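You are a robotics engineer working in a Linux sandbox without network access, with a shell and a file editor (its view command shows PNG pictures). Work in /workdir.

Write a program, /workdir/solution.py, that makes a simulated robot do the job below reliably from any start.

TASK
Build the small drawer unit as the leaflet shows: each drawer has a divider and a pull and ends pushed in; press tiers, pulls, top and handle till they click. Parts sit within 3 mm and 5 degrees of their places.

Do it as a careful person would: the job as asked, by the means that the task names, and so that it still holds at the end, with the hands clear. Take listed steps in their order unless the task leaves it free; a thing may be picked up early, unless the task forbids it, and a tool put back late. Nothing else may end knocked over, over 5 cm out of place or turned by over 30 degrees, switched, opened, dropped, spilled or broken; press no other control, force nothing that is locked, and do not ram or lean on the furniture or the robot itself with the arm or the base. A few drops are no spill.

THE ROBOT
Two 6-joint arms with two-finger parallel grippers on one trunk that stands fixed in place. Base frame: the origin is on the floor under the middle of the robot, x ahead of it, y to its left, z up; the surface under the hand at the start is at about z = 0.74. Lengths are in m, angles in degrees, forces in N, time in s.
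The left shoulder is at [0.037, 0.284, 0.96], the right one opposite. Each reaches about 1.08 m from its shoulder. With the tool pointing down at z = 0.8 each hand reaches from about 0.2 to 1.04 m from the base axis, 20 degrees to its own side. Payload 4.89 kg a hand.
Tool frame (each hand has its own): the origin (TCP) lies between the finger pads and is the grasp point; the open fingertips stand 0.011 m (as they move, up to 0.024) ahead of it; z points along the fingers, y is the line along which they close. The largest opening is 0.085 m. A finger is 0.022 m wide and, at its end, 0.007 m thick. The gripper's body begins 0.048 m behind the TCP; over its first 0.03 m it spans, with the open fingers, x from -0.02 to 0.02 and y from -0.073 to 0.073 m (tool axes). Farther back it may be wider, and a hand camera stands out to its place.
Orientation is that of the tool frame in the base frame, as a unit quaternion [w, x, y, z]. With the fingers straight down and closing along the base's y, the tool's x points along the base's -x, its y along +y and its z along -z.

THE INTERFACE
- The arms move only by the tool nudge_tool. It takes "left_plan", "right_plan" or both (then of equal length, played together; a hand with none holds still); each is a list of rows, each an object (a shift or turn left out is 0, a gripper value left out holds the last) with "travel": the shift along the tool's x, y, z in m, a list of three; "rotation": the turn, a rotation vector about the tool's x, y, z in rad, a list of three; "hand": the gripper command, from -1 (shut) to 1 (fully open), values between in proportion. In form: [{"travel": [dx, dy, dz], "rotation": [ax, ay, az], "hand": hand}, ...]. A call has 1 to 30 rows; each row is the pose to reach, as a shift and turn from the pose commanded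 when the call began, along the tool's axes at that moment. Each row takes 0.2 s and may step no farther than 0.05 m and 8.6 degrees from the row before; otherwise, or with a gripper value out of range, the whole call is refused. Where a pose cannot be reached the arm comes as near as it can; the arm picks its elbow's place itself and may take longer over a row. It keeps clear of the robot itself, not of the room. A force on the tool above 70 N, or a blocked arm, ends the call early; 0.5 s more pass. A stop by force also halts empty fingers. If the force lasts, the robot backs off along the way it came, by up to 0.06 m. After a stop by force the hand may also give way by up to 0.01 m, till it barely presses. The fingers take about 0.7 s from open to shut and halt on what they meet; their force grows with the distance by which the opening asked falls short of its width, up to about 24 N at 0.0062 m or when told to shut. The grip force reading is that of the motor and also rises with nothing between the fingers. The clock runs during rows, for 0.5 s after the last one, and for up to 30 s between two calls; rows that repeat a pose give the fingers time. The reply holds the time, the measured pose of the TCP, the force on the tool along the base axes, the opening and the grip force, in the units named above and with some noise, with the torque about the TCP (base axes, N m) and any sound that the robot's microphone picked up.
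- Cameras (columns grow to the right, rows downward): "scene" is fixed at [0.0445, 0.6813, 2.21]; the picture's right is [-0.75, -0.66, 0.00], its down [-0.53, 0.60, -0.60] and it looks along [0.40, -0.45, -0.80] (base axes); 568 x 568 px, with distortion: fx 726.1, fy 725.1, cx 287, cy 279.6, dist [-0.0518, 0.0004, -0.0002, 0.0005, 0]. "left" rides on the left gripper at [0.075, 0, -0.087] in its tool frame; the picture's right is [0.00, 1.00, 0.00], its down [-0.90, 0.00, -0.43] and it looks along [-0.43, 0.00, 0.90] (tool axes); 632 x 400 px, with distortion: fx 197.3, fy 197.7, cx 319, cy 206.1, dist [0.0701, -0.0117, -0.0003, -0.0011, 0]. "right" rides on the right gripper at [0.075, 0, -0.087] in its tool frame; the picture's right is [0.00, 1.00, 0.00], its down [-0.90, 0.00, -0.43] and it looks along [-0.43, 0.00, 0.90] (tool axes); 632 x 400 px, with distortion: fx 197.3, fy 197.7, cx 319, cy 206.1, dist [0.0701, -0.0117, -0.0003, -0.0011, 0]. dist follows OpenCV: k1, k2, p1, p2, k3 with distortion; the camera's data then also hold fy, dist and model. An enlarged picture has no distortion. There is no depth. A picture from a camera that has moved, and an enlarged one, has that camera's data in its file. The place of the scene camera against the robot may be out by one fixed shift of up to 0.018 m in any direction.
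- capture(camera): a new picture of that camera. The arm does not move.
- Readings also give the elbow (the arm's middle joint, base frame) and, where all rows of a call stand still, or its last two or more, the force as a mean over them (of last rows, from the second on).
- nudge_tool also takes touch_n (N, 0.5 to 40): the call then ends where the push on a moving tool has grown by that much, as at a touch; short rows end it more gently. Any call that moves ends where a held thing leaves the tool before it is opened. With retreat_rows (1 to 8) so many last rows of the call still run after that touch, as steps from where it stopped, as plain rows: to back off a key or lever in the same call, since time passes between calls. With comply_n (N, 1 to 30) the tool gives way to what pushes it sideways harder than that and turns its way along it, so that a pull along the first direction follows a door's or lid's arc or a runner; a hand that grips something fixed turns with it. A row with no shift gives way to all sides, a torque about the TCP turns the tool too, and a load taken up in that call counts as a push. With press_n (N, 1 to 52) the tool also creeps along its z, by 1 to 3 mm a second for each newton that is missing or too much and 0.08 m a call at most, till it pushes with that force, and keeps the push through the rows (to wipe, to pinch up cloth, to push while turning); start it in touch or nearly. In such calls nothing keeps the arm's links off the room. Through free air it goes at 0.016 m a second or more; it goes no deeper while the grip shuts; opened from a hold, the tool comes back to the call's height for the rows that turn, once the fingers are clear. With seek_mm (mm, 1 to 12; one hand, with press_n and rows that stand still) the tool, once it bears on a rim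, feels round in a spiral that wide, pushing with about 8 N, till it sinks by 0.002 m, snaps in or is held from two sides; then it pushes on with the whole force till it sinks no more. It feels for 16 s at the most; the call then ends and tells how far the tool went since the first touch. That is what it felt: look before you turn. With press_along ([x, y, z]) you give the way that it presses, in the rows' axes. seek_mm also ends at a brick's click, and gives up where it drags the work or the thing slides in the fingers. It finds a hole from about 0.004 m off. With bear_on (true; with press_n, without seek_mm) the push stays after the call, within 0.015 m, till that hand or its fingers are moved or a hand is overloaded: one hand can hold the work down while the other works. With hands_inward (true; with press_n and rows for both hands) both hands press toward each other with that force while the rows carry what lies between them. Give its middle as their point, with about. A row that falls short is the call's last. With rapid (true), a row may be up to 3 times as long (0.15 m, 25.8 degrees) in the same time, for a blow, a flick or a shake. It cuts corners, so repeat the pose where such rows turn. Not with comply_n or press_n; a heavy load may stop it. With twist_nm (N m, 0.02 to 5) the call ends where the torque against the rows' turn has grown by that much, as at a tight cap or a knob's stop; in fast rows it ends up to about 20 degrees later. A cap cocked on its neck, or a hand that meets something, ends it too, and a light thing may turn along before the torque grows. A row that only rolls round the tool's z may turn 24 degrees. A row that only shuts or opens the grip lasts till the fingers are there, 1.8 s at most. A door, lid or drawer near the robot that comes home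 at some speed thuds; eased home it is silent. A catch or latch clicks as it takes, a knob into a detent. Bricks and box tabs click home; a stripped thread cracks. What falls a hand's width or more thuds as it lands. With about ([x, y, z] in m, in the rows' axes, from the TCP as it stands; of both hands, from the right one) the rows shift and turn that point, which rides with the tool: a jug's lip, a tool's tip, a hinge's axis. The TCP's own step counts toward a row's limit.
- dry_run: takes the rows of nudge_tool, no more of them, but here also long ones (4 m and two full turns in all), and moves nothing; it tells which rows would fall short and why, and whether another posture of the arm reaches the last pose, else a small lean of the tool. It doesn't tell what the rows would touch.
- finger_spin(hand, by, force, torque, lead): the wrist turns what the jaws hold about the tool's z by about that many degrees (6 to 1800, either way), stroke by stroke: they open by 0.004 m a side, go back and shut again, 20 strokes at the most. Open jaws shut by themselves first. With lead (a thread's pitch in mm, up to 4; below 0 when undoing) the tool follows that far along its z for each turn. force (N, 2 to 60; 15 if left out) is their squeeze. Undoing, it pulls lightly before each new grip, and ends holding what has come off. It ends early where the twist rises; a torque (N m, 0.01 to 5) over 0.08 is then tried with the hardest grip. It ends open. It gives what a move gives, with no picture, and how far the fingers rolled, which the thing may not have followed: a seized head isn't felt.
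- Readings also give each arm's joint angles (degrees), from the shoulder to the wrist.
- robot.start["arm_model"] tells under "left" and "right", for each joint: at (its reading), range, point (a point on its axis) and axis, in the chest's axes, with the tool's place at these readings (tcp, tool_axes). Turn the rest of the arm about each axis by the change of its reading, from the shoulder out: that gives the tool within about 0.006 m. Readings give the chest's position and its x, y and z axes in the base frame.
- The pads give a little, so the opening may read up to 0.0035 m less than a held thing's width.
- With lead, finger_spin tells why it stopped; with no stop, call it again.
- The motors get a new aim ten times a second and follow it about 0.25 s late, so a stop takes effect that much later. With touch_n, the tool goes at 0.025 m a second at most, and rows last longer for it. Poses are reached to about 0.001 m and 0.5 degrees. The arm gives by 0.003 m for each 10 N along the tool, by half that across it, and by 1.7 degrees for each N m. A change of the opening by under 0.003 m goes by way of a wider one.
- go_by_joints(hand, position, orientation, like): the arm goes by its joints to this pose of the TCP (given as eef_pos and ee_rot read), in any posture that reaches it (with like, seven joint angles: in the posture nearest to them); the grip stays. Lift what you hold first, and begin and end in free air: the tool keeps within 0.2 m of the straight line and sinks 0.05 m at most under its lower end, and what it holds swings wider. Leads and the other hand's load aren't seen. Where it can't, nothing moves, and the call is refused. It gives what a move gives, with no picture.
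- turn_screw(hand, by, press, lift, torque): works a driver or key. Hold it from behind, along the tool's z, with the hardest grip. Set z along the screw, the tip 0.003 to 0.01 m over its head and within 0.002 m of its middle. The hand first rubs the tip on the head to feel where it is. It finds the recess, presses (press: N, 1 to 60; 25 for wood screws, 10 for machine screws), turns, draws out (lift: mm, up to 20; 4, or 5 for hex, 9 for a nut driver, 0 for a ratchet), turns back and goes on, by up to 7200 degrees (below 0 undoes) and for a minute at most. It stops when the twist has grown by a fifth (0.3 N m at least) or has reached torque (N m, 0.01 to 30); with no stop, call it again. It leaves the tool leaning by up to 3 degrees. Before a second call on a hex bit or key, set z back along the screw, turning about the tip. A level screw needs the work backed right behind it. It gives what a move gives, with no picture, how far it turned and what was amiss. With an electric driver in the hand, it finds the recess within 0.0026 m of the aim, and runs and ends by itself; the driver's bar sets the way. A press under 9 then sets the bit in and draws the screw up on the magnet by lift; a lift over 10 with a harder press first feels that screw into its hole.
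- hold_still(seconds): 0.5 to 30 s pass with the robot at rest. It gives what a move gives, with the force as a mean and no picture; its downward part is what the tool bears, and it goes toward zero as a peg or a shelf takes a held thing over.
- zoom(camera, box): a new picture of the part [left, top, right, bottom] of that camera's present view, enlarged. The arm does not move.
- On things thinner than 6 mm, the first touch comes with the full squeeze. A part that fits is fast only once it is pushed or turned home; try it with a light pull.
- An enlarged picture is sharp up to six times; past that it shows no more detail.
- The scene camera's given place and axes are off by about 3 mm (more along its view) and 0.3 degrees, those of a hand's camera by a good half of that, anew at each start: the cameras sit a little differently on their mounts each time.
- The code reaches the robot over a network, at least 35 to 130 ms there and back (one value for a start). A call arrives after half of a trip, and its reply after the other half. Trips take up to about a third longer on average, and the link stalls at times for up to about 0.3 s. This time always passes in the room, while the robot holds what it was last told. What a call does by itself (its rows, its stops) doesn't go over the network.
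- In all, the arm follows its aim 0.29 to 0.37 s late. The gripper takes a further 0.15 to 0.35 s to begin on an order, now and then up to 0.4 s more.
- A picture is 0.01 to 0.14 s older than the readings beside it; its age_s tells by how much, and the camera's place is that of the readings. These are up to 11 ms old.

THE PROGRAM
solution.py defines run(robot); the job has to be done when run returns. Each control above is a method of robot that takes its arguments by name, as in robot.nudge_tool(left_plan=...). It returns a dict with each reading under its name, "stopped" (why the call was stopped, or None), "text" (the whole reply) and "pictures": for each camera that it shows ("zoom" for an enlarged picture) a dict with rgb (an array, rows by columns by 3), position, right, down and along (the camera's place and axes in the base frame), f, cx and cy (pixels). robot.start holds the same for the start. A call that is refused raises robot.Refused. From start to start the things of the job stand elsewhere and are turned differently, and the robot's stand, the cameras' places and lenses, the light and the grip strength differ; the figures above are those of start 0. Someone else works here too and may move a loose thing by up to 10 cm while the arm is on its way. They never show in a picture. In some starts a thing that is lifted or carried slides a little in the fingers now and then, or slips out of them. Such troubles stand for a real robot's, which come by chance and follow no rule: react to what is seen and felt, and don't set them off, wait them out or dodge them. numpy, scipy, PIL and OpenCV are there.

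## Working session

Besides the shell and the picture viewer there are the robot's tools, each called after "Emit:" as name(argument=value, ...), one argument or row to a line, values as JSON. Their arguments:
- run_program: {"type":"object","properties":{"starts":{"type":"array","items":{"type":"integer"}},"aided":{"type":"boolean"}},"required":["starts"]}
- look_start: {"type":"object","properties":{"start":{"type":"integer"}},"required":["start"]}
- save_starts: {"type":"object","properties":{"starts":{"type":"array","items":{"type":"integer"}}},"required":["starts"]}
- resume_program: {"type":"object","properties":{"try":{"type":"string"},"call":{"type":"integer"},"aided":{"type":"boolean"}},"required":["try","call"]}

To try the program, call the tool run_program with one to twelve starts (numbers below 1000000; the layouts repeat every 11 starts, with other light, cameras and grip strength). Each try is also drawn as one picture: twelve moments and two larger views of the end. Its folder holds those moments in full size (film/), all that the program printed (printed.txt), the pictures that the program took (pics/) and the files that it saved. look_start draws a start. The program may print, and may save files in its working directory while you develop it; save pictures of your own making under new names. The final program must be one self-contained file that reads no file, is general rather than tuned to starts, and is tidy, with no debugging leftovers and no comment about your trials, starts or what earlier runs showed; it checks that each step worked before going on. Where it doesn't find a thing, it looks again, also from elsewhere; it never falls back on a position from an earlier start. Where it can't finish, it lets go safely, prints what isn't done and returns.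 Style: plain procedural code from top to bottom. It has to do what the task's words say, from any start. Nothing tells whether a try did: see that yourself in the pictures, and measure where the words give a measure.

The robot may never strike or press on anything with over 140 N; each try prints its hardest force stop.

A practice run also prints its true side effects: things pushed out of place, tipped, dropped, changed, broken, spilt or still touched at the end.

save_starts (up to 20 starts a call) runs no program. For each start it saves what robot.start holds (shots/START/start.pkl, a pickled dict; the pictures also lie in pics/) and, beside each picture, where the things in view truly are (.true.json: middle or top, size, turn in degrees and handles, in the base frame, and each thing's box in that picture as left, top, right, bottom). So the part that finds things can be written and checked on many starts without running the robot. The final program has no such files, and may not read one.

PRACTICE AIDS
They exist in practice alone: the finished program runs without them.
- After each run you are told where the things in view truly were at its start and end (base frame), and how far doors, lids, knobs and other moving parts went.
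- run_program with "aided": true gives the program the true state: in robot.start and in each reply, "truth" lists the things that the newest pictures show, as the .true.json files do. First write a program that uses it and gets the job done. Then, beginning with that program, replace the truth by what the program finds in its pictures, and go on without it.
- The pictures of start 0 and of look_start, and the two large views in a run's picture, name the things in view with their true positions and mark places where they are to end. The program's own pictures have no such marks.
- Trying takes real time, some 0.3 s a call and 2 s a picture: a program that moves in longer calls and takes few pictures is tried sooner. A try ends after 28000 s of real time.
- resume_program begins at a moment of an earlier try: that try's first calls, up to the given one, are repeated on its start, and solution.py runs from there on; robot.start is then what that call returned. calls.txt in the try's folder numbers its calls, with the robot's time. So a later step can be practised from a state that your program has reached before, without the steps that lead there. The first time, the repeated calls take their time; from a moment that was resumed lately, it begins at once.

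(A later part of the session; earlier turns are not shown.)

```bash
cd /workdir && cat dev/p6_build.py; cat dev/full.py dev/dbg.py dev/build.py dev/sub.py
```

```text
# ------------------------------------------------------------------ joining

# Where each kind of part sits on its base, and how far above that it first meets the base.
SEATS = {"drawer": (0, -0.001, 0.003), "pull": (0, -0.06957, 0.018), "divider": (0, 0.0121, 0.0024),
         "tier": (0, 0, 0.044), "tray": (0, 0, 0.044), "handle": (0, 0, 0.0043)}
RIMS = {"drawer": 0.047, "pull": 0.018, "divider": 0.034, "tier": 0.006, "tray": 0.006, "handle": 0.009}
PRESS_SPOTS = {"pull": (0, 0.006, 0.018), "tier": (0, 0, 0.003), "tray": (0, 0, 0.003), "handle": (0, 0, 0.0404)}
SEARCH = [(0, 0), (0, 0), (0, 1), (0, -1), (1, 0), (-1, 0), (0, 1.9), (0, -1.9), (1, 1), (-1, -1), (1, -1), (-1, 1)]


def way_in(kind):
    """Where a part is lowered, from its seat: a drawer comes down further forward, and then slides in."""
    return pose((0, -0.02 * (kind == "drawer"), 0))


def descent(kind):
    """The poses through which a part is lowered. A drawer leans, so that one edge finds its wall first."""
    if kind != "drawer":
        return [pose(-0.002 * UP)]
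    edge = [(42.5, 50, 6), (42.5, 36, 6), (46, 36, 6), (46, 36, 0), (45, 30, 0), (45, -2, 0)]
    return [pose((x * MM, 0, z * MM), turn((0, 1, 0), lean)) @ pose((-0.045, 0, 0)) for x, z, lean in edge]


def plan_joining(part, base, steepest=35):
    place = base["pose"] @ pose(SEATS[part["kind"]])
    places = [place, place @ pose(axes=turn(UP, 180))] if part["kind"] in SYMMETRIC else [place]
    return plan_move(part, places, steepest, way_in(part["kind"]))


def insert(part, base, seat):
    """Lowers the held part onto its seat; where it lands on a rim it is lifted and tried again.

    Parts that sit stiffly in the fingers also feel for their holes; the others would only twist.
    """
    hand, entry = holder_of(part), seat @ way_in(part["kind"])
    gate = pose((RIMS[part["kind"]] + 0.005) * UP)
    stiff = part["kind"] in ("tier", "tray") or part["grasp"]["width"] > 0.05
    travel(hand, shifted(base["pose"] @ entry @ gate, 0.022 * UP) @ inverse(part["grip"]))
    watch(OTHER[hand], [part, base])
    for attempt, (x, y) in enumerate(SEARCH):
        if attempt % 2 == 0:
            pictures = [look(hand, [part], 0.03 if part["kind"] == "pull" else 0.015), look(OTHER[hand], [part, base])]
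            refit_in_hand(hand, pictures)
            if not follow(base, pictures):
                raise RuntimeError("the %s is not where it was" % base["name"])
            if plan_joining(part, base) is None:
                raise RuntimeError("the %s sits badly in the fingers" % part["name"])
        aim = base["pose"] @ entry @ pose((x * MM, y * MM, 0))
        clicks = world["clicks"]
        if guide(hand, [shifted(aim @ gate, 0.022 * UP * (attempt == 0)), aim @ gate], 0.004):
            raise RuntimeError("the %s was stopped above its seat" % part["name"])
        guide(hand, [aim @ step for step in descent(part["kind"])], 0.0025, touch_n=3)
        if attempt and stiff and part["pose"][2, 3] - aim[2, 3] > 0.0035 and world["clicks"] == clicks:
            play({hand: [world["aim"][hand]] * 2}, press_n=8, seek_mm=4, press_along=(-UP @ tool_at(hand)[:3, :3]).tolist())
        if opening_of(hand) < 0.0007:
            raise RuntimeError("the %s has left the fingers" % part["name"])
        height = part["pose"][2, 3] - aim[2, 3]
        if height < 0.0035 or world["clicks"] > clicks:
            break
        guide(hand, [shifted(part["pose"], (gate[2, 3] - height + 0.002) * UP)], 0.004)
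    else:
        raise RuntimeError("the %s does not go onto its seat" % part["name"])
    if part["kind"] == "drawer":
        guide(hand, [base["pose"] @ place @ pose((0, MM, MM)) for place in (entry, seat)], touch_n=4)
    let_go(hand)


def fingertip_plan(spot, ways):
    """The best hand, and its pose, for the shut fingertips to touch a spot while they point one of the ways."""
    options = []
    for hand in HANDS:
        for axes in ways:
            tool = pose(spot - axes[:, 2] * tip_ahead(0), axes)
            near = tool @ pose(-0.012 * UP)
            cost = max(strain(hand, tool), strain(hand, shifted(near, 0.06 * UP)))
            if np.isfinite(cost) and clearance(near, 0, others_than()) > 0.003:
                distance, angle = apart(world["aim"][hand], near)
                options.append((cost + 5 * distance + angle / 200, hand, tool))
    if not options:
        raise RuntimeError("the fingertips can't get there")
    return min(options, key=lambda option: option[0])[1:]


def press(part):
    """Presses a part down with the shut fingertips, ever harder, till it clicks."""
    hand, tool = fingertip_plan(carry(part["pose"], PRESS_SPOTS[part["kind"]]),
                                [tool_axes(yaw_of(part["pose"]) + yaw) for yaw in (0, 90, 180, 270)])
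    above, clicks = shifted(tool, 0.06 * UP), world["clicks"]
    travel(hand, above, 0)
    go(hand, shifted(tool, 0.008 * UP), 0.012, touch_n=5)
    for depth in (3, 6, 10, 15, 20, 25):
        if go(hand, shifted(tool, -depth * MM * UP), 0.002) or world["clicks"] > clicks:
            break
    play({hand: straight(world["aim"][hand], shifted(tool, 0.004 * UP), 0.003) + straight(tool, above, 0.015)})
    return hand


def inspect(part, base, seat, hand):
    """Looks how a part lies on its base. Returns how far that is from its seat, in m and degrees."""
    pictures = [look(hand, [part], 0.03 if part["kind"] == "pull" else 0.015), look(OTHER[hand], [part, base])]
    follow(base, pictures)
    result = {"edges": 0.0}
    for height in (0, RIMS[part["kind"]]):
        place = base["pose"] @ seat @ pose(height * UP)
        if result["edges"] < 0.62:
            other = fit([dict(part, pose=place)], pictures, pose(carry(place, part["shape"]["middle"])), (1.2, 1.2, 1.5, 1.5, 1.5, 1))
            result = max(result, dict(other, place=other["move"] @ place), key=lambda each: each["edges"])
    if not is_sound(result):
        raise RuntimeError("the %s is not seen on its seat" % part["name"])
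    mount(part, base, inverse(base["pose"]) @ result["place"])
    return apart(seat, part["seat"])


def join(part, base, plan):
    hand, seat = plan["hand"], inverse(base["pose"]) @ plan["place"]
    if not holder_of(part):
        pick_up(part, plan)
    clicks = world["clicks"]
    insert(part, base, seat)
    distance, angle = inspect(part, base, seat, hand)
    clicking = part["kind"] in PRESS_SPOTS
    if clicking and world["clicks"] == clicks and distance < 0.004:
        distance, angle = inspect(part, base, seat, press(part))
    if clicking and world["clicks"] == clicks:
        raise RuntimeError("the %s has not clicked" % part["name"])
    if distance > 0.004 or angle > 4:
        raise RuntimeError("the %s does not sit right" % part["name"])
    part.update(placed=True, fast=clicking)
    if part["kind"] == "drawer":
        seat = upright(*part["seat"][:2, 3], seat[2, 3], yaw_of(part["seat"]))
    mount(part, base, seat)


def push_in(drawer):
    """Pushes a drawer home by its pull."""
    front = drawer["base"]["pose"]
    inward = front[:3, 1]
    knob = carry(drawer["pose"] @ pose(SEATS["pull"]), (0, -0.012, 0.009))
    hand, tool = fingertip_plan(knob - 0.006 * inward - 0.006 * UP,
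                                [tool_axes(yaw_of(front) + 90, tilt) for tilt in (45, 55)])
    back = shifted(tool, -0.02 * inward)
    out = SEATS["drawer"][1] - drawer["seat"][1, 3]
    travel(hand, shifted(back, -0.02 * inward), 0)
    go(hand, back, 0.005)
    go(hand, shifted(tool, (out + 0.002) * inward), 0.002, touch_n=6)
    go(hand, shifted(back, -0.02 * inward), 0.005)


def drawers_out():
    """Looks at the front of the unit. Returns the drawers that are not pushed in."""
    drawers = [part for part in world["parts"] if part["kind"] == "drawer" and part["placed"]]
    pulls = [part for part in world["parts"] if part["kind"] == "pull" and part["placed"]]
    rest()
    for hand in HANDS:
        watch(hand, pulls)
    pictures = [look(hand, drawers + pulls, 0.02) for hand in HANDS]
    for drawer in drawers:
        if not follow(drawer, pictures):
            raise RuntimeError("the %s is not seen in the unit" % drawer["name"])
    return [drawer for drawer in drawers if SEATS["drawer"][1] - drawer["seat"][1, 3] > 0.9 * MM]


# ------------------------------------------------------------------ the job

def still_to_do():
    """The leaflet's steps that are left: the name or kind of each part, and the part that it goes onto."""
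    def fitted(kind, base):
        return next((part for part in world["parts"] if part["kind"] == kind and part["placed"]
                     and base is not None and part["base"] is base), None)

    steps, base = [], None
    for name in ("grey tier", "purple tier", "yellow tier", "top tray", "handle"):
        part = named(name)
        steps += [] if part["placed"] else [(name, base)]
        if part["kind"] == "tier":
            drawer = fitted("drawer", part)
            steps += [(kind, onto) for kind, onto in (("drawer", part), ("pull", drawer), ("divider", drawer))
                      if fitted(kind, onto) is None]
        base = part
    return steps


def lay_foundation():
    """Clears a site and sets the grey tier on it, one move at a time."""
    grey = named("grey tier")
    if "site" not in world:
        world["site"] = choose_site()
    site = world["site"]
    blockers = in_the_way(site)
    if blockers:
        return park(grey if holder_of(grey) else blockers[0], [site_outline(site)])
    plan = plan_move(grey, [site])
    if plan is None:
        return park(grey, [], lambda moved: plan_move(moved, [site]))
    if not holder_of(grey):
        pick_up(grey, plan)
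    set_down(grey, site)
    grey["placed"] = True


def advance(wanted, base):
    """Makes one move toward the next step."""
    parts = [part for part in others_than() if wanted in (part["name"], part["kind"]) and not part["placed"]]
    parts = [part for part in parts if holder_of(part) or part["base"] is base is not None] or parts
    if not parts:
        raise RuntimeError("no %s is to be seen" % wanted)
    site = named("grey tier")["pose"] if base is not None else world.get("site")
    keep_out = [] if site is None else [site_outline(site)]
    for load in world["held"].values():
        if load is not None and all(load is not part for part in parts):
            return park(load, keep_out)
    if base is None:
        return lay_foundation()
    plans = [(plan_joining(part, base), part) for part in parts]
    plans = sorted((each for each in plans if each[0]), key=lambda each: each[0]["cost"])
    if plans:
        return join(plans[0][1], base, plans[0][0])
    blockers = in_the_way(site)
    if blockers and not holder_of(parts[0]):
        return park(blockers[0], keep_out)
    return park(parts[0], keep_out, lambda moved: plan_joining(moved, base))


def rest():
    """Takes both hands up and out of the way."""
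    for hand in sorted(HANDS, key=lambda each: -world["aim"][each][2, 3]):
        travel(hand, resting_tool(hand))


def recover():
    """After a step went wrong: backs off, and finds out where everything is now."""
    for hand, part in world["held"].items():
        if part is not None and opening_of(hand) < 0.0007:
            world["held"][hand] = part["pose"] = None
    for hand in HANDS:
        tool = tool_at(hand)
        if clearance(tool, opening_of(hand), others_than(world["held"][hand]), world["held"][hand]) < 0.015:
            go(hand, within_reach(hand, shifted(tool, 0.06 * UP)), 0.006, touch_n=20)
    rest()
    map_obstacles(survey())


def run(robot):
    begin(robot)
    list_parts()
    pictures = survey()
    pictures += overview(CLOSE_VIEWS)
    calibrate(pictures)
    map_obstacles(pictures)
    work(robot)


def work(robot):
    troubles, pushes, shaken = 0, 0, False
    while troubles < 6:
        try:
            if shaken:
                recover()
                shaken = False
            steps = still_to_do()
            if steps:
                advance(*steps[0])
                continue
            drawers = drawers_out()
            if not drawers or pushes > 2:
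                break
            pushes += 1
            for drawer in drawers:
                push_in(drawer)
        except (RuntimeError, robot.Refused) as trouble:
            print("Trouble:", trouble)
            troubles, shaken = troubles + 1, True
    rest()
    print("Not done:" if still_to_do() else "Done.", ", ".join(name for name, _ in still_to_do()))
_run=run
def run(robot):
    robot=Spy(robot)
    try:
        if RESUME_STATE: load_state(robot); work(robot)
        else: _run(robot)
    except Exception: log(traceback.format_exc()); _print('CRASH')
    log('== end real %.0f'%(time.time()-_t0))
# ---- development harness
import pickle,time,traceback,re,base64,zlib
_log=open('log.txt','w'); _n=[RESUME_CALL]; _t0=time.time()
def log(*a):
    _log.write(' '.join(str(x) for x in a)+'\n'); _log.flush()
def r1(v,k=1,n=1): return np.round(np.asarray(v,float)*k,n).tolist()
def show(T): return r1(T[:3,3],1000)+r1(np.degrees(unscrew(T)[3:]),1,2)
class Spy:
    def __init__(s,robot): s.r=robot; s.start=robot.start; s.Refused=robot.Refused
    def __getattr__(s,name):
        f=getattr(s.r,name)
        def call(**k):
            rep=f(**k); _n[0]+=1
            if 'truth' in rep: _truth[:]=[rep['truth']]
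            if name!='zoom':
                hands=[h for h in HANDS if h+'_plan' in k]; t=rep['text']
                snd=' '.join(l for l in t.split('\n') if 'sound' in l.lower() or 'heard' in l.lower())
                log('#%d t%.1f'%(_n[0],rep['clock']),*['%s[%d] %s F%s o%.1f'%(h[0],len(k[h+'_plan']),r1(rep[h+'_eef_pos'],1000),r1(rep.get(h+'_mean force',rep[h+'_force'])),1000*rep[h+'_opening']) for h in hands],
                    {a:b for a,b in k.items() if 'plan' not in a and a!='press_along'} or '',('STOP:'+rep['stopped'][:110]) if rep['stopped'] else '',snd)
            return rep
        return call
_truth=[]
def save_state(tag):
    w={k:v for k,v in world.items() if k not in('robot','reply')}
    w['last_reply']={k:v for k,v in world['reply'].items() if k not in('pictures','truth')}
    w['lens']={h:dict(v,rgb=np.zeros(v['rgb'].shape,np.uint8)) for h,v in w['lens'].items()}
    open('state_%03d.pkl'%_n[0],'wb').write(zlib.compress(pickle.dumps(w))); log('== state',_n[0],tag,'real %.0f'%(time.time()-_t0))
def load_state(robot):
    world.update(pickle.loads(zlib.decompress(base64.b64decode(RESUME_STATE)))); world.update(robot=robot,reply=robot.start)
    for p in world['parts']: p['shape']=SHAPES[p['kind']]
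_fit=fit; _quiet=[0]; _k=[0]
def fit(parts,pictures,frame,spread,rough=False):
    r=_fit(parts,pictures,frame,spread,rough)
    if not _quiet[0]:
        _k[0]+=1; d=inverse(frame)@r['move']@frame
        log('  fit%d'%_k[0],'+'.join(p['name'] for p in parts),[p['hand'][0] for p in pictures],'e%.2f c%.2f'%(r['edges'],r['colour']),[len(p[1]) for p in r['pairs']],show(d))
        ims=[]
        for pic in pictures[:3]:
            im=(255*(pic['rgb']/255.)**.7).astype(np.uint8)[...,::-1].copy()
            P,uv,n=edge_samples(parts,r['move'],pic,2)
            if len(P)>1:
                st,pl=edge_peaks(pic,uv,n,3)
                for p,o in zip(uv,(st*np.exp(-.5*(pl/.8)**2)).max(1)): cv2.circle(im,tuple(np.round(p*4).astype(int)),2,(0,255,0) if o>.35 else (0,0,255),-1,cv2.LINE_AA,2)
            ims.append(cv2.resize(im,(632,400)))
        cv2.imwrite('fit%03d.jpg'%_k[0],np.hstack(ims),[1,85])
    return r
def _hush(f):
    def g(*a,**k):
        _quiet[0]+=1
        try: return f(*a,**k)
        finally: _quiet[0]-=1
    return g
best_pose=_hush(best_pose); calibrate=_hush(calibrate)

_snap=snap; _meta=[]
def snap(hand,box):
    p=_snap(hand,box); _meta.append(dict({k:v for k,v in p.items() if k!='rgb'},call=_n[0],parts=[(q['name'],q['pose']) for q in world['parts']])); pickle.dump(_meta,open('meta.pkl','wb')); return p
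_print=print
def print(*a):
    log('PRINT',*a)
    if a and a[0]=='Trouble:': log(''.join(traceback.format_exc().splitlines(True)[-9:-1:2]))
    _print(*[str(x)[:90] for x in a])
def _wrap(name,pre,post=None):
    f=globals()[name]
    def g(*a,**k):
        if pre: log('>>',name,pre(*a,**k))
        r=f(*a,**k)
        if post: log('<<',name,post(r,*a,**k))
        return r
    globals()[name]=g
def _adv(w,b):
    save_state(w); return w
_wrap('advance',_adv)
_wrap('pick_up',lambda p,pl:(p['name'],pl['hand'],'tilt',pl['grasp']['tilt'],'w',round(pl['grasp']['width']*1000,1),r1(pl['grasp']['tool'][:3,3],1000,0),round(float(pl['cost']),1)))
_wrap('set_down',lambda p,pl:(p['name'],show(pl)))
_wrap('press',lambda p:p['name'])
_wrap('push_in',lambda p:(p['name'],show(p['seat'])))
_wrap('inspect',None,lambda r,p,b,s,h:(p['name'],show(inverse(s)@p['seat'])))
_wrap('refit_in_hand',None,lambda r,h,pics:show(world['held'][h]['grip']@world['held'][h]['grasp']['tool']))
_wrap('drawers_out',None,lambda r:[show(p['seat']) for p in world['parts'] if p['kind']=='drawer'])
_wrap('survey',lambda:'',lambda r:[(p['name'],None if p['pose'] is None else r1(p['pose'][:3,3],1000,0)+[round(yaw_of(p['pose']))]) for p in mounted_on(None)])
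_wrap('recover',lambda:save_state('recover'))
_wrap('guide',None,lambda r,h,places,*a,**k:show(inverse(places[-1])@world['held'][h]['pose']) if world['held'][h] else '')
_best=best_pose
def best_pose(part,pictures,poses):
    r=_best(part,pictures,poses); log('  best',part['name'],len(poses),'q%.2f'%r[1]); return r
import sys,base64,glob
# usage: build.py tail [try call]
parts=['p1_base','p2_see','p3_move','p4_find','p5_job','p6_build']
import os
s='\n\n'.join(open(f'/workdir/dev/{p}.py').read() for p in parts if os.path.exists(f'/workdir/dev/{p}.py'))
if sys.argv[1]!='final':
    st='None'; call=0
    if len(sys.argv)>2:
        call=int(sys.argv[3]); st=repr(base64.b64encode(open(glob.glob(f'/workdir/runs/{sys.argv[2]}*/state_{call:03d}.pkl')[0],'rb').read()).decode())
    s+=f'\n\nRESUME_CALL={call}\nRESUME_STATE={st}\n'+open('/workdir/dev/dbg.py').read()+open(f'/workdir/dev/{sys.argv[1]}.py').read()
open('/workdir/solution.py','w').write(s); compile(s,'s','exec')
def sub(f,a,b):
    s=open('/workdir/dev/'+f).read(); assert a in s,(f,a); open('/workdir/dev/'+f,'w').write(s.replace(a,b))
def cut(f,a,z,b):
    s=open('/workdir/dev/'+f).read(); i=s.index(a); j=s.index(z,i+1) if z else len(s); open('/workdir/dev/'+f,'w').write(s[:i]+b+s[j:])
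```

```bash
cd /workdir && ls runs | tail -30; ls runs/021* | head -40; cat tmp/sum.py tmp/h.py; cat dev/off.py; nproc; free -g
```

```text
007_start2
007_start3
007_start4
007_start5
007_start6
007_start7
007_start8
007_start9
008_start5
009_start5
010_start5
011_start5
012_start5
013_start5
014_start5
015_start5
016_start5
017_start1
017_start5
018_start1
018_start5
019_start5
020_start11
020_start13
021_start14
021_start15
021_start17
021_start18
021_start19
021_start20
runs/021_start14:
calls.txt
film
film.png
fit001.jpg
fit002.jpg
fit003.jpg
fit004.jpg
fit005.jpg
fit006.jpg
fit007.jpg
fit008.jpg
fit009.jpg
fit010.jpg
fit011.jpg
fit012.jpg
fit013.jpg
fit014.jpg
fit015.jpg
fit016.jpg
fit017.jpg
fit018.jpg
fit019.jpg
fit020.jpg
fit021.jpg
fit022.jpg
fit023.jpg
fit024.jpg
fit025.jpg
fit026.jpg
fit027.jpg
fit028.jpg
fit029.jpg
fit030.jpg
fit031.jpg
fit032.jpg
fit033.jpg
fit034.jpg
fit035.jpg
fit036.jpg
import sys,re,glob,ast
# one line per move
for d in sorted(sum((glob.glob(f'/workdir/runs/{a}*') for a in sys.argv[1:] if not a.startswith('-')),[])):
    L=open(d+'/log.txt').read().split('\n'); print('##',d.split('/')[-1],L[-2][:40]); out=[]; cur=None
    for l in L:
        if l.startswith('== state'): call=l.split()[2]
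        if l.startswith(('>> advance','>> recover','>> push_in')): cur=dict(t='@'+call+' '+l[3:].replace('advance ','')[:50],e=[],n=0,x=''); out.append(cur)
        if cur is None: continue
        if l.startswith('>> pick_up'): a=ast.literal_eval(l[11:]); cur['t']+=' [%s %s t%d w%g]'%(a[0],a[1][0],a[3],a[5])
        m=re.match(r'  fit\d+ (.*) \[.*\] e([\d.]+) c([\d.]+)',l)
        if m: cur['e'].append((float(m[2]),float(m[3])))
        if l.startswith('<< refit_in_hand'):
            v=ast.literal_eval(l[17:])
            if max(map(abs,v[:3]))>2.5 or max(map(abs,v[3:]))>1.5: cur['x']+=' SLID'+str(v)
        if "'touch_n': 3" in l: cur['n']+=1
        if 'heard' in l: cur['x']+=' '+l[l.index('heard:')+7:]
        if 'seek_mm' in l: cur['x']+=' SEEK'
        elif 'STOP:' in l and 'changed by as much' not in l: cur['x']+=' '+l.split()[0]+l[l.index('STOP:'):][:90]
        if l.startswith('>> press'): cur['x']+=' PRESS'
        if l.startswith('>> set_down'): cur['x']+=' down'+str([round(v) for v in ast.literal_eval(l[12:])[1][:2]])
        if l.startswith('<< inspect'): v=ast.literal_eval(l[11:])[1]; cur['x']+=' ok' if max(map(abs,v))<1.2 else ' off'+str(v)
        if l.startswith('PRINT'): cur['x']+=' !'+l[6:]
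        if l.startswith('<< drawers_out'): cur['x']+=' out'+str([round(-1-v[1],1) for v in ast.literal_eval(l[15:])])
        if l.startswith('<< survey'): cur['x']+=' lost'+str([n for n,p in ast.literal_eval(l[10:]) if p is None])
    for c in out:
        plain=c['n']<=1 and c['x'].strip() in('ok','snap ok') and min(c['e'])[0]>.5
        if '-a' in sys.argv or not plain: print(c['t'],'n%d'%c['n'],'e%.2f c%.2f'%(min(c['e'])[0],min(v for _,v in c['e'])) if c['e'] else '',c['x'])
import sys,re,ast,glob
for d in sorted(sum((glob.glob('runs/%s*'%a) for a in sys.argv[2:]),[])):
  L=open(d+'/log.txt').read().split('\n'); name=''; out=[]
  for i,l in enumerate(L):
    if l.startswith('>> pick_up'): name=ast.literal_eval(l[11:])[0]; out.append([name])
    if l.startswith('>> set_down'): out[-1][0]='-'
    if "'touch_n': 3" in l and L[i+1].startswith('<< guide'): out[-1].append(round(ast.literal_eval(L[i+1][9:])[2]-2))
  print(d[5:],[o[1:14] for o in out if re.search(sys.argv[1],o[0])])
# offline helpers
import sys,pickle,json,glob,numpy as np,cv2
def load_code(*parts):
    g={}
    exec(compile(''.join(open(f'/workdir/dev/{p}.py').read()+'\n\n' for p in parts),'code','exec'),g)
    return g
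def truth(s):
    t=json.load(open(f'/workdir/shots/{s%11}/pics/000_scene.true.json'))['things']
    for c in('left','right'):
        for u in json.load(open(f'/workdir/shots/{s%11}/pics/000_{c}.true.json'))['things']:
            if not any(v['name']==u['name'] and np.allclose(v['centre'],u['centre'],atol=.002) for v in t): t.append(u)
    return t
class Fake:
    def __init__(s,start): s.start=start
def survey(g,s):
    d=pickle.load(open(f'/workdir/runs/007_start{s}/survey.pkl','rb'))
    g['begin'](Fake(d['start'])); return d['pics']
def overlay(g,pic,parts,k=2,gamma=.7):
    im=cv2.resize((255*(pic['rgb']/255.)**gamma).astype(np.uint8)[...,::-1],None,fx=k,fy=k,interpolation=cv2.INTER_CUBIC).copy()
    for part in parts:
        if part['pose'] is None: continue
        P,uv,n=g['edge_samples']([part],np.eye(4),pic,1)
        if len(P)<2: continue
        st,pl=g['edge_peaks'](pic,uv,n,3); a=(st*np.exp(-.5*(pl/.8)**2)).max(1)
        for p,o in zip(uv,a):
            cv2.circle(im,tuple(np.round(((p+.5)*k-.5)*4).astype(int)),3,(0,255,0) if o>.35 else (0,0,255),-1,cv2.LINE_AA,2)
    return im
def mont(ims,n,out='/workdir/tmp/a.png'):
    h=max(i.shape[0] for i in ims); w=max(i.shape[1] for i in ims)
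    W=np.zeros((h*((len(ims)+n-1)//n),w*n,3),np.uint8)
    for j,im in enumerate(ims):
        if im.ndim==2: im=np.dstack([im]*3)
        W[h*(j//n):h*(j//n)+im.shape[0],w*(j%n):w*(j%n)+im.shape[1]]=im
    cv2.imwrite(out,W)
def plan_view(g,w,title='',extra=(),k=380):
    A=g['AREA']; h=(w['room']==0).sum(2)
    im=np.dstack([np.clip(h*3+(h>0)*40,0,255),(w['margin']>0)*70,(w['margin']>0)*70]).astype(np.uint8)
    im=cv2.resize(im,None,fx=k*.005,fy=k*.005,interpolation=cv2.INTER_NEAREST)
    C=dict(yellow=(0,220,220),purple=(220,0,160),grey=(170,170,170),white=(255,255,255),teal=(120,220,0),wood=(0,110,200))
    def px(P): return np.round((P[:,1::-1]-(A[2],A[0]))*k*4).astype(np.int32)
    for p in list(w['parts'])+list(extra):
        if p['pose'] is None: continue
        c=C.get(p['colour'],(0,0,255))
        cv2.polylines(im,[cv2.convexHull(px(g['carry'](p['pose'],p['shape']['corners'])))],True,c,1,cv2.LINE_AA,2)
        if p['kind'] in('tier','drawer','pull'): cv2.polylines(im,[px(g['carry'](p['pose'],[(0,0,0),(0,-.04,0)]))],False,c,1,cv2.LINE_AA,2)
    for y in(-.42,.42): cv2.circle(im,tuple(map(int,px(np.array([[.06,y,0]]))[0])),int(.925*k*4),(0,160,0),1,cv2.LINE_AA,2)
    cv2.putText(im,title,(3,18),0,.6,(0,0,255),2); return im
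import zlib
def state(g,path):
    w=pickle.loads(zlib.decompress(open(path,'rb').read())); g['world'].clear(); g['world'].update(w)
    for p in w['parts']: p['shape']=g['SHAPES'][p['kind']]
    rep={}
    for h in('left','right'):
        T=w['aim'][h]; q=g['Rotation'].from_matrix(T[:3,:3]).as_quat(); rep.update({h+'_eef_pos':T[:3,3],h+'_ee_rot':np.roll(q,1),h+'_force':[0,0,0],h+'_opening':w['held'][h]['grasp']['width'] if w['held'][h] else .014})
    g['world']['reply']=w.get('last_reply',rep)
def runpic(g,f,hand,opening=.085):
    p=json.load(open(f[:-4]+'.json')); p['rgb']=cv2.imread(f)[...,::-1].copy()
    U,_,V=np.linalg.svd(np.array([p['right'],p['down'],p['along']]).T); p['given']=g['pose'](p['position'],U@V); p['hand']=hand
    p['grippers']=[(p['given']@g['inverse'](g['pose'](g['CAMERA_AT'],g['CAMERA_AXES'])),opening)]; return p

ALL=('p1_base','p2_see','p3_move','p4_find','p5_job','p6_build')
2
               total        used        free      shared  buff/cache   available
Mem:               3           0           3           0           0           3
Swap:              0           0           0
```

View /workdir/start0/pics/000_scene.png

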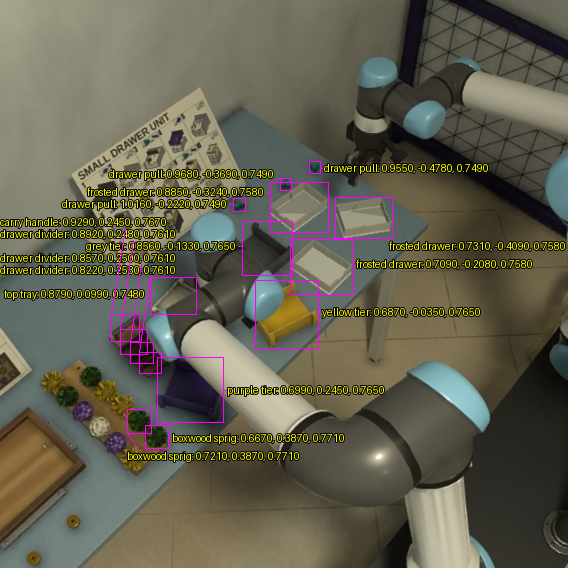

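```bash
cd /workdir && python tmp/h.py divider 021 020 019 018; python tmp/h.py drawer 021; python tmp/sum.py 021 | cut -c1-330; cat tmp/ev2.py
```

```text
018_start1 [[35, 35, 1], [3], [35, 35, 35, 35, 35, 35, 35, 2]]
018_start5 [[35, 2], [2], [0]]
019_start5 []
020_start11 [[33], [33, 0], [36]]
020_start13 [[36, 37, 34], [35, 35, 34], [35, 36, 34, 25, 38, 22, 34]]
021_start14 [[34, 1], [2], [34, 34, 34, 34, 34, 35, 4, 34, 35, 2]]
021_start15 [[0], [34, 34, 33, 33, 33, 33, 33, 34, 34, 33, 33, 33, 34], [33, 33, 32, 32, 32, 31, 32, 32, 32, 32, 32, 32, 32]]
021_start17 [[33, 33, 33, 33, 33, 33, 33, 33, 34, 34, 33, 1], [34, 34, 34, 34, 33, 1], [2]]
021_start18 [[2], [2], [34, 34, 2]]
021_start19 [[35, 32, 33, 33, 2], [4, 4, 5, 37, 37, 36, 37, 36, 37, 36, 5, 36, 36]]
021_start20 [[2], [34, 34, 3], [1]]
021_start14 [[0], [0], [1]]
021_start15 [[0], [], [0], [1]]
021_start17 [[0], [0], [4, 4, 1]]
021_start18 [[0], [0], [0]]
021_start19 [[0], [0]]
021_start20 [[], [0], [-1], [0]]
## 021_start14 == end real 1376
@21 grey tier [yellow tier l t15 w3] n1 e0.83 c0.95  down[1020, 330]
@33 grey tier [grey tier r t0 w3] n1 e0.68 c0.85  down[700, 30]
@45 drawer [drawer 3 r t0 w2.4] n2 e0.62 c0.58  ok
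@78 divider [divider 1 l t0 w2.9] n2 e0.60 c0.75  off[0.1, 0.6, -0.1, 1.43, 0.39, -0.25]
@97 purple tier [purple tier l t0 w3] n1 e0.62 c0.60  off[0.8, -0.4, 1.3, 0.04, -0.09, -0.19] PRESS snap ok
@120 drawer [drawer 1 r t0 w2.4] n2 e0.63 c0.55  ok
@154 divider [divider 2 l t0 w2.9] n1 e0.61 c0.69  off[0.6, 0.8, 0.8, 2.21, 0.43, -0.04]
@170 yellow tier [yellow tier l t15 w3] n2 e0.66 c0.63  off[0.8, -0.2, 1.9, -0.02, 0.07, -0.06] PRESS snap ok
@197 drawer [drawer 2 r t0 w2.4] n2 e0.66 c0.65  ok
@216 pull [pull 1 r t25 w24] n1 e0.32 c0.35  snap ok
@231 divider [divider 3 l t0 w2.9] n10 e0.59 c0.73  SLID[-0.1, -0.7, 0.4, -1.73, -0.39, 0.08] SLID[-0.1, -0.7, 0.4, -1.91, -0.55, 0.11] SLID[-0.1, -0.7, 0.5, -1.84, -0.5, 0.04] SLID[-0.1, -0.7, 0.5, -1.98, -0.51, 0.11] off[-0.2, 0.7, 1.2, 2.0, 0.34, 0.07]
@282 top tray [top tray l t0 w3] n2 e0.73 c0.68  off[-0.4, 0.1, 2.1, -0.05, 0.05, 0.07] PRESS snap ok
@307 handle [handle l t5 w71.4] n2 e0.54 c0.73  SLID[1.3, 0.1, 0.8, 0.31, -1.84, 0.46] snap off[0.6, -1.4, 0.2, -2.55, 0.44, 0.28] out[0.6, 1.5, 1.3]
@307 push_in ('drawer 2', [0.2, -2.5, 3.0, 0.0, 0.0, 0. n0  
@307 push_in ('drawer 3', [0.5, -2.3, 3.0, 0.0, 0.0, 0. n0 e0.63 c0.77  out[0.3, 0.2, 1.3]
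@307 push_in ('drawer 3', [0.6, -2.3, 3.0, 0.0, 0.0, 0. n0 e0.65 c0.77  out[0.4, 0.3, 0.1] !Done. 
## 021_start15 == end real 1956
@21 grey tier [yellow tier l t0 w3] n1 e0.80 c0.86  down[720, 285]
@33 grey tier [grey tier r t0 w3] n1 e0.69 c0.88  down[740, -30]
@45 drawer [drawer 3 r t0 w2.4] n2 e0.64 c0.61  ok
@77 divider [divider 2 l t0 w2.9] n1 e0.50 c0.61  off[-0.2, 0.4, -1.7, 0.25, 0.06, -0.11]
@93 purple tier [purple tier l t0 w3] n0 e0.78 c0.91  #99STOP:stopped in row 8 (left hand): the held thing left the tool; the commanded pose is now !Trouble: the left hand was stopped on its way: stopped in row 8 (left hand): the held thing left the tool; the commanded pose is now the measured one
@99 recover None n0   lost[]
@113 purple tier [purple tier l t0 w3] n1 e0.52 c0.81  snap off[2.5, -0.8, 0.6, 0.15, -0.39, -0.36]
@128 drawer [drawer 1 r t0 w2.4] n0 e0.74 c1.00  #134STOP:stopped in row 1 (right hand): the held thing left the tool; the commanded pose is no !Trouble: the left hand could not give way
@134 recover None n0   lost[]
@148 drawer [drawer 1 r t0 w2.4] n2 e0.21 c0.59  ok
@180 divider [divider 1 l t0 w2.9] n12 e0.47 c0.69  SLID[-0.2, 0.3, -0.4, 0.51, -1.52, -0.2] SLID[-0.2, 0.2, -0.4, 0.45, -1.72, -0.05] SLID[-0.1, 0.3, -0.8, 0.49, -1.65, -0.08] SLID[-0.2, 0.3, -0.3, 0.55, -1.55, -0.09] !Trouble: the divider 1 does not go onto its seat
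@236 recover None n0   lost[]
@251 divider n12 e0.51 c0.68  SLID[-1.0, 0.3, -0.3, 0.49, -1.53, -0.02] SLID[-0.6, 0.3, 0.1, 0.49, -1.53, -0.12] off[0.8, 0.8, -1.4, 0.35, 0.3, 0.27]
@321 drawer [drawer 2 r t0 w2.4] n2 e0.26 c0.56  ok
@355 divider [divider 3 l t15 w2.9] n12 e0.58 c0.81  SLID[0.1, -0.2, 0.8, -1.02, 3.29, -0.08] SLID[0.4, -0.3, 0.9, -1.3, 3.57, -0.15] SLID[0.6, -0.2, 0.9, -1.29, 3.64, -0.21] SLID[0.4, -0.3, 0.6, -1.35, 3.28, -0.36] SLID[0.6, -0.2, 0.6, -1.22, 3.23, -0.34] SLID[0.6, -0.2, 0.6, -1.24, 3.07, -0.37] !Trouble: the divider 3 does not
@411 recover None n0   lost[]
@426 divider n12 e0.52 c0.74  SLID[5.8, -0.1, 4.4, -0.25, -1.83, 0.25] SLID[6.1, 0.0, 4.3, -0.13, -0.92, -0.01] SLID[6.5, -0.0, 4.4, -0.23, -2.27, 0.05] SLID[6.4, 0.0, 3.8, -0.25, -0.48, -0.06] SLID[6.8, 0.0, 3.4, -0.3, -0.8, -0.03] !Trouble: the divider 3 does not go onto its seat
@476 recover None n0   lost[]
@491 divider n12 e0.58 c0.80  SLID[1.6, -0.7, -0.7, -1.86, -1.87, -0.22] !Trouble: the divider 3 does not go onto its seat !Not done: divider, top tray, handle
## 021_start17 == end real 1316
@21 grey tier [purple tier l t0 w3] n1 e0.65 c0.74  down[720, 210]
@33 grey tier [grey tier r t0 w3] n1 e0.70 c0.80  down[740, 40]
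@46 drawer [drawer 3 r t0 w2.4] n2 e0.18 c0.50  ok
@78 divider [divider 1 l t0 w2.9] n12 e0.56 c0.65  ok
@137 purple tier [purple tier l t0 w3] n1 e0.60 c0.40  off[-0.3, 0.3, 1.7, 0.06, 0.06, -0.16] PRESS snap ok
@162 drawer [drawer 1 r t0 w2.4] n2 e0.22 c0.53  ok
@195 divider [divider 2 l t0 w2.9] n6 e0.65 c0.71  off[-0.2, 0.0, 1.2, -0.1, 2.11, 0.49]
@230 yellow tier [yellow tier l t0 w3] n2 e0.54 c0.61  off[-0.1, 0.7, 2.0, -0.09, 0.06, -0.23] PRESS snap ok
@257 drawer [drawer 2 r t0 w2.4] n5 e0.66 c0.62  ok
@300 divider [divider 3 l t0 w2.9] n1 e0.60 c0.78  off[-0.2, 0.8, 0.3, 1.35, 0.12, 0.05]
@316 top tray [top tray l t5 w3] n2 e0.71 c0.66  off[-0.3, 0.2, 2.1, -0.07, 0.02, 0.21] PRESS snap ok
@342 handle [handle l t10 w71.4] n1 e0.25 c0.70  SLID[0.1, 0.1, -0.9, -0.39, -1.92, -0.3] snap ok out[0.5, 0.5, 0.6] !Done. 
## 021_start18 == end real 1189
@21 grey tier [yellow tier r t0 w3] n1 e0.74 c0.96  down[690, -240]
@33 grey tier [grey tier r t0 w3] n1 e0.84 c0.85  down[740, 10]
@46 drawer [drawer 1 r t0 w2.4] n2 e0.60 c0.54  ok
@78 divider [divider 1 l t0 w2.9] n1 e0.57 c0.70  off[0.6, 0.0, 1.5, 0.77, 0.33, 0.08]
@110 drawer [drawer 3 r t0 w2.4] n2 e0.64 c0.58  ok
@176 drawer [drawer 2 r t0 w2.4] n2 e0.65 c0.63  ok
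@195 pull [pull 1 r t0 w24] n1 e0.62 c0.60  snap off[-0.3, -0.1, 1.3, -0.9, 0.75, -0.02]
@210 divider [divider 3 l t10 w2.9] n3 e0.59 c0.80  off[1.3, 1.4, 0.3, 2.02, 0.01, 0.04]
@234 top tray [top tray l t5 w3] n1 e0.67 c0.63  off[0.1, 0.4, 2.2, 0.2, -0.01, 0.11] PRESS snap off[0.1, 0.2, 1.4, -0.08, -0.09, 0.07]
@257 handle [handle l t15 w71.4] n2 e0.56 c0.64  SLID[1.3, 0.1, 0.7, 0.2, -2.08, 0.3] snap SEEK off[0.2, 0.8, 0.4, 1.89, -0.28, 0.3] out[1.3, 0.4, 0.3]
@257 push_in ('drawer 1', [0.1, -2.3, 3.0, 0.0, 0.0, 0. n0 e0.67 c0.76  out[0.3, 0.4, 0.4] !Done. 
## 021_start19 == end real 2085
@21 grey tier [yellow tier r t0 w3] n1 e0.73 c0.87  down[990, -465]
@35 grey tier [grey tier r t0 w3] n1 e0.69 c0.87  down[790, 0]
@47 drawer [drawer 1 r t0 w2.4] n2 e0.60 c0.63  ok
@65 pull [pull 1 r t0 w24] n1 e0.61 c0.48  SLID[-0.2, 0.1, 3.5, 0.41, 0.02, 0.27] snap ok
@80 divider [divider 1 l t0 w2.9] n5 e0.60 c0.60  ok
@112 purple tier [purple tier l t0 w3] n1 e0.63 c0.67  off[-0.1, -0.1, 1.7, 0.06, -0.1, 0.12] PRESS snap ok
@134 drawer [drawer 3 r t0 w2.4] n2 e0.22 c0.54  ok
@153 pull [pull 3 r t0 w24] n1 e0.58 c0.64  snap off[1.3, -0.3, -0.3, -0.02, -0.98, 0.35]
@168 divider [divider 2 l t0 w2.9] n12 e0.59 c0.69  SLID[0.5, 0.2, -2.8, 1.25, -1.78, 0.2] SLID[0.3, 0.2, -2.6, 1.43, -2.15, 0.28] SLID[-0.0, 0.1, -2.7, 1.32, -1.75, 0.35] SLID[-0.1, 0.1, -2.8, 1.48, -1.93, 0.44] !Trouble: the divider 2 does not go onto its seat
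@224 recover None n0   lost[]
@239 divider n12 e0.57 c0.68  SLID[0.1, 0.0, -2.6, 1.24, -1.53, 0.59] SLID[0.1, 0.1, -3.2, 1.36, -1.81, 0.5] SLID[0.5, 0.2, -2.5, 1.4, -1.6, 0.27] SLID[0.5, 0.2, -2.2, 1.38, -1.65, 0.33] SLID[0.5, 0.2, -2.5, 1.4, -1.67, 0.23] SLID[0.5, 0.2, -2.5, 1.42, -1.89, 0.26] !Trouble: the divider 2 does not go onto its seat
@289 recover None n0   lost[]
@304 divider n12 e0.58 c0.67  SLID[0.6, 0.1, -2.2, 1.41, -1.57, 0.42] SLID[0.6, 0.1, -2.4, 1.34, -1.6, 0.43] SLID[0.5, 0.2, -2.1, 1.45, -1.57, 0.38] SLID[0.5, 0.2, -2.3, 1.41, -1.55, 0.35] SLID[0.6, 0.2, -2.3, 1.49, -1.52, 0.32] !Trouble: the divider 2 does not go onto its seat
@354 recover None n0   lost[]
@369 divider n12 e0.58 c0.70  SLID[0.5, 0.1, -1.9, 1.34, -1.62, 0.49] SLID[0.3, 0.2, -1.9, 1.36, -1.74, 0.31] SLID[0.3, 0.3, -2.1, 1.37, -1.74, 0.2] SLID[0.3, 0.2, -2.3, 1.39, -1.79, 0.23] SLID[0.4, 0.2, -2.0, 1.4, -1.68, 0.24] SLID[0.4, 0.2, -2.0, 1.43, -1.51, 0.25] !Trouble: the divider 2 does not go onto its seat
@419 recover None n0   lost[]
@434 divider n12 e0.57 c0.70  SLID[0.7, 0.2, -1.9, 1.4, -1.73, 0.35] SLID[0.4, 0.2, -2.1, 1.38, -1.55, 0.32] SLID[-0.2, 0.1, -2.1, 1.38, -1.71, 0.4] SLID[0.3, 0.2, -1.7, 1.43, -1.72, 0.34] SLID[-0.1, 0.1, -2.4, 1.28, -1.66, 0.45] SLID[-0.2, 0.0, -2.0, 1.3, -1.77, 0.57] !Trouble: the divider 2 does not go onto its seat
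@484 recover None n0   lost[]
@499 divider n12 e0.59 c0.71  SLID[0.4, 0.0, -1.6, 1.27, -1.92, 0.52] SLID[0.6, 0.1, -1.9, 1.38, -1.73, 0.45] SLID[0.5, 0.2, -2.1, 1.4, -1.6, 0.32] SLID[0.4, 0.2, -1.9, 1.39, -1.6, 0.36] !Trouble: the divider 2 does not go onto its seat !Not done: divider, yellow tier, drawer, pull, divider, top tray, handle
## 021_start20 == end real 1721
@21 grey tier [yellow tier l t10 w3] n1 e0.72 c0.93  down[1035, 315]
@33 grey tier [grey tier r t0 w3] n1 e0.68 c0.83  down[730, -40]
@45 drawer [drawer 2 r t0 w2.4] n0 e0.08 c0.53  !Trouble: the drawer 2 is not where it was
@47 recover None n0   lost[]
@61 drawer [drawer 2 r t0 w2.4] n2 e0.68 c0.62  ok
@93 divider [divider 1 l t0 w2.9] n1 e0.62 c0.67  off[-0.2, 0.7, 0.2, 1.24, 0.08, -0.05]
@124 drawer [drawer 1 r t0 w2.4] n2 e0.65 c0.64  ok
@142 pull [pull 1 r t10 w24] n1 e0.50 c0.64  snap ok
@157 divider [divider 2 l t0 w2.9] n3 e0.60 c0.69  off[0.3, 1.3, 0.5, 2.1, -0.05, 0.06]
@181 yellow tier [yellow tier l t10 w3] n1 e0.67 c0.54  off[0.0, -0.2, 1.3, 0.08, 0.01, -0.13] PRESS snap ok
@203 drawer [drawer 3 r t0 w2.4] n2 e0.19 c0.53  ok
@221 pull [top tray l t0 w3] n1 e0.78 c0.54  down[735, -210]
@234 pull [pull 3 r t55 w24] n1 e0.64 c0.62  down[900, -420]
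@263 divider [divider 3 l t10 w2.9] n1 e0.63 c0.72  off[-0.1, 0.5, 0.9, 1.31, 0.14, -0.05]
@279 top tray [top tray r t0 w3] n2 e0.72 c0.65  pop SEEK !Trouble: the hand could not draw back from the top tray
@298 recover None n0   lost[]
@325 top tray [top tray r t0 w3] n2 e0.51 c0.64  off[-0.1, 0.5, 1.5, -0.13, -0.07, -0.0] PRESS snap ok
@350 handle [handle l t0 w71.4] n2 e0.57 c0.71  snap off[0.1, 1.3, -0.4, 2.51, 0.12, 0.16] out[0.5, 1.7, 0.5]
@350 push_in ('drawer 2', [-0.8, -2.7, 3.0, 0.0, 0.0, - n0 e0.57 c0.75  out[0.6, -0.1, 0.5] !Done. 
import sys,re,ast; sys.path.insert(0,'tmp')
from ba import *
def cases(d):
    meta=load_run(d); L=open(d+'/log.txt').read().split('\n'); out=[]; cur=None
    for i,l in enumerate(L):
        if l.startswith('== state'): cur=dict(state=int(l.split()[2]),touch=[],d=d); out.append(cur)
        if l.startswith('>> pick_up'): a=ast.literal_eval(l[11:]); cur.update(name=a[0],hand=a[1],w=a[5])
        if l.startswith('>> set_down'): cur['down']=1
        if "'touch_n': 3" in l and L[i+1].startswith('<< guide'):
            cur['touch'].append((int(l.split()[0][1:]),np.array(ast.literal_eval(re.search(r'\] (\[.*?\])',l)[1]))*MM,ast.literal_eval(L[i+1][9:])))
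    out=[c for c in out if c['touch'] and 'down' not in c and 'name' in c]
    for c in out:
        c['pair']=[m for m in meta if m['call']<c['touch'][0][0]][-2:]; c['touch']=c['touch'][:2]
    return out
def setup(c):
    state(g,c['d']+'/state_%03d.pkl'%c['state']); wanted,base=still_to_do()[0]
    a=c['pair'][0]; part=named(c['name']); h=c['hand']
    for p,(n,T) in zip(world['parts'],a['parts']): p['pose']=T
    part.update(base=None,grip=inverse(a['tools'][h])@part['pose']); world['held'][h]=part; part['rough_grip']=part['grip']
    for k in HANDS:
        T=a['tools'][k]; q=Rotation.from_matrix(T[:3,:3]).as_quat(); world['reply'].update({k+'_eef_pos':T[:3,3],k+'_ee_rot':np.roll(q,1)})
    world['reply'][h+'_opening']=c['w']*MM
    return part,base,h,[pic(m) for m in c['pair']]
if __name__=='__main__':
  C=sum((cases(d) for d in sorted(glob.glob('runs/018*')+glob.glob('runs/021*'))),[]); C=[c for c in C if re.search(sys.argv[1],c['name'])]
  E=[]; _f=g['fit']
  def f2(*a,**k): r=_f(*a,**k); E.append(r['edges']); return r
  g['fit']=f2
  for v in sys.argv[2:]:
    exec(v,g); R={}; E.clear()
    for c in C:
        part,base,h,pics=setup(c); g0=part['grip']
        try: g['refit_in_hand'](h,pics)
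        except RuntimeError: print('lost',c['d'],c['name']); continue
        g['follow'](base,pics); d=unscrew(part['grip']@inverse(g0))
        for call,p,gd in c['touch']:
            rel=inverse(base['pose']@pose(SEATS[part['kind']])@way_in(part['kind']))@shifted(part['pose'],p-tool_at(h)[:3,3])
            ok=gd[2]-2<(10 if part['kind']=='divider' else 3.5)
            R.setdefault((part['kind'],ok),[]).append(np.r_[rel[:3,3]*1000,(yaw_of(rel)+90)%180-90,d[:3]*1000,np.degrees(d[3:])])
    print(v,'edges %.3f'%np.mean(E),len(E))
    for k in sorted(R): A=np.array(R[k]); print('  ',k,len(A),'mean',A.mean(0)[:3].round(1),'std',A.std(0)[:4].round(2),'grip',np.sqrt((A[:,4:]**2).mean(0)).round(1),flush=True)
```

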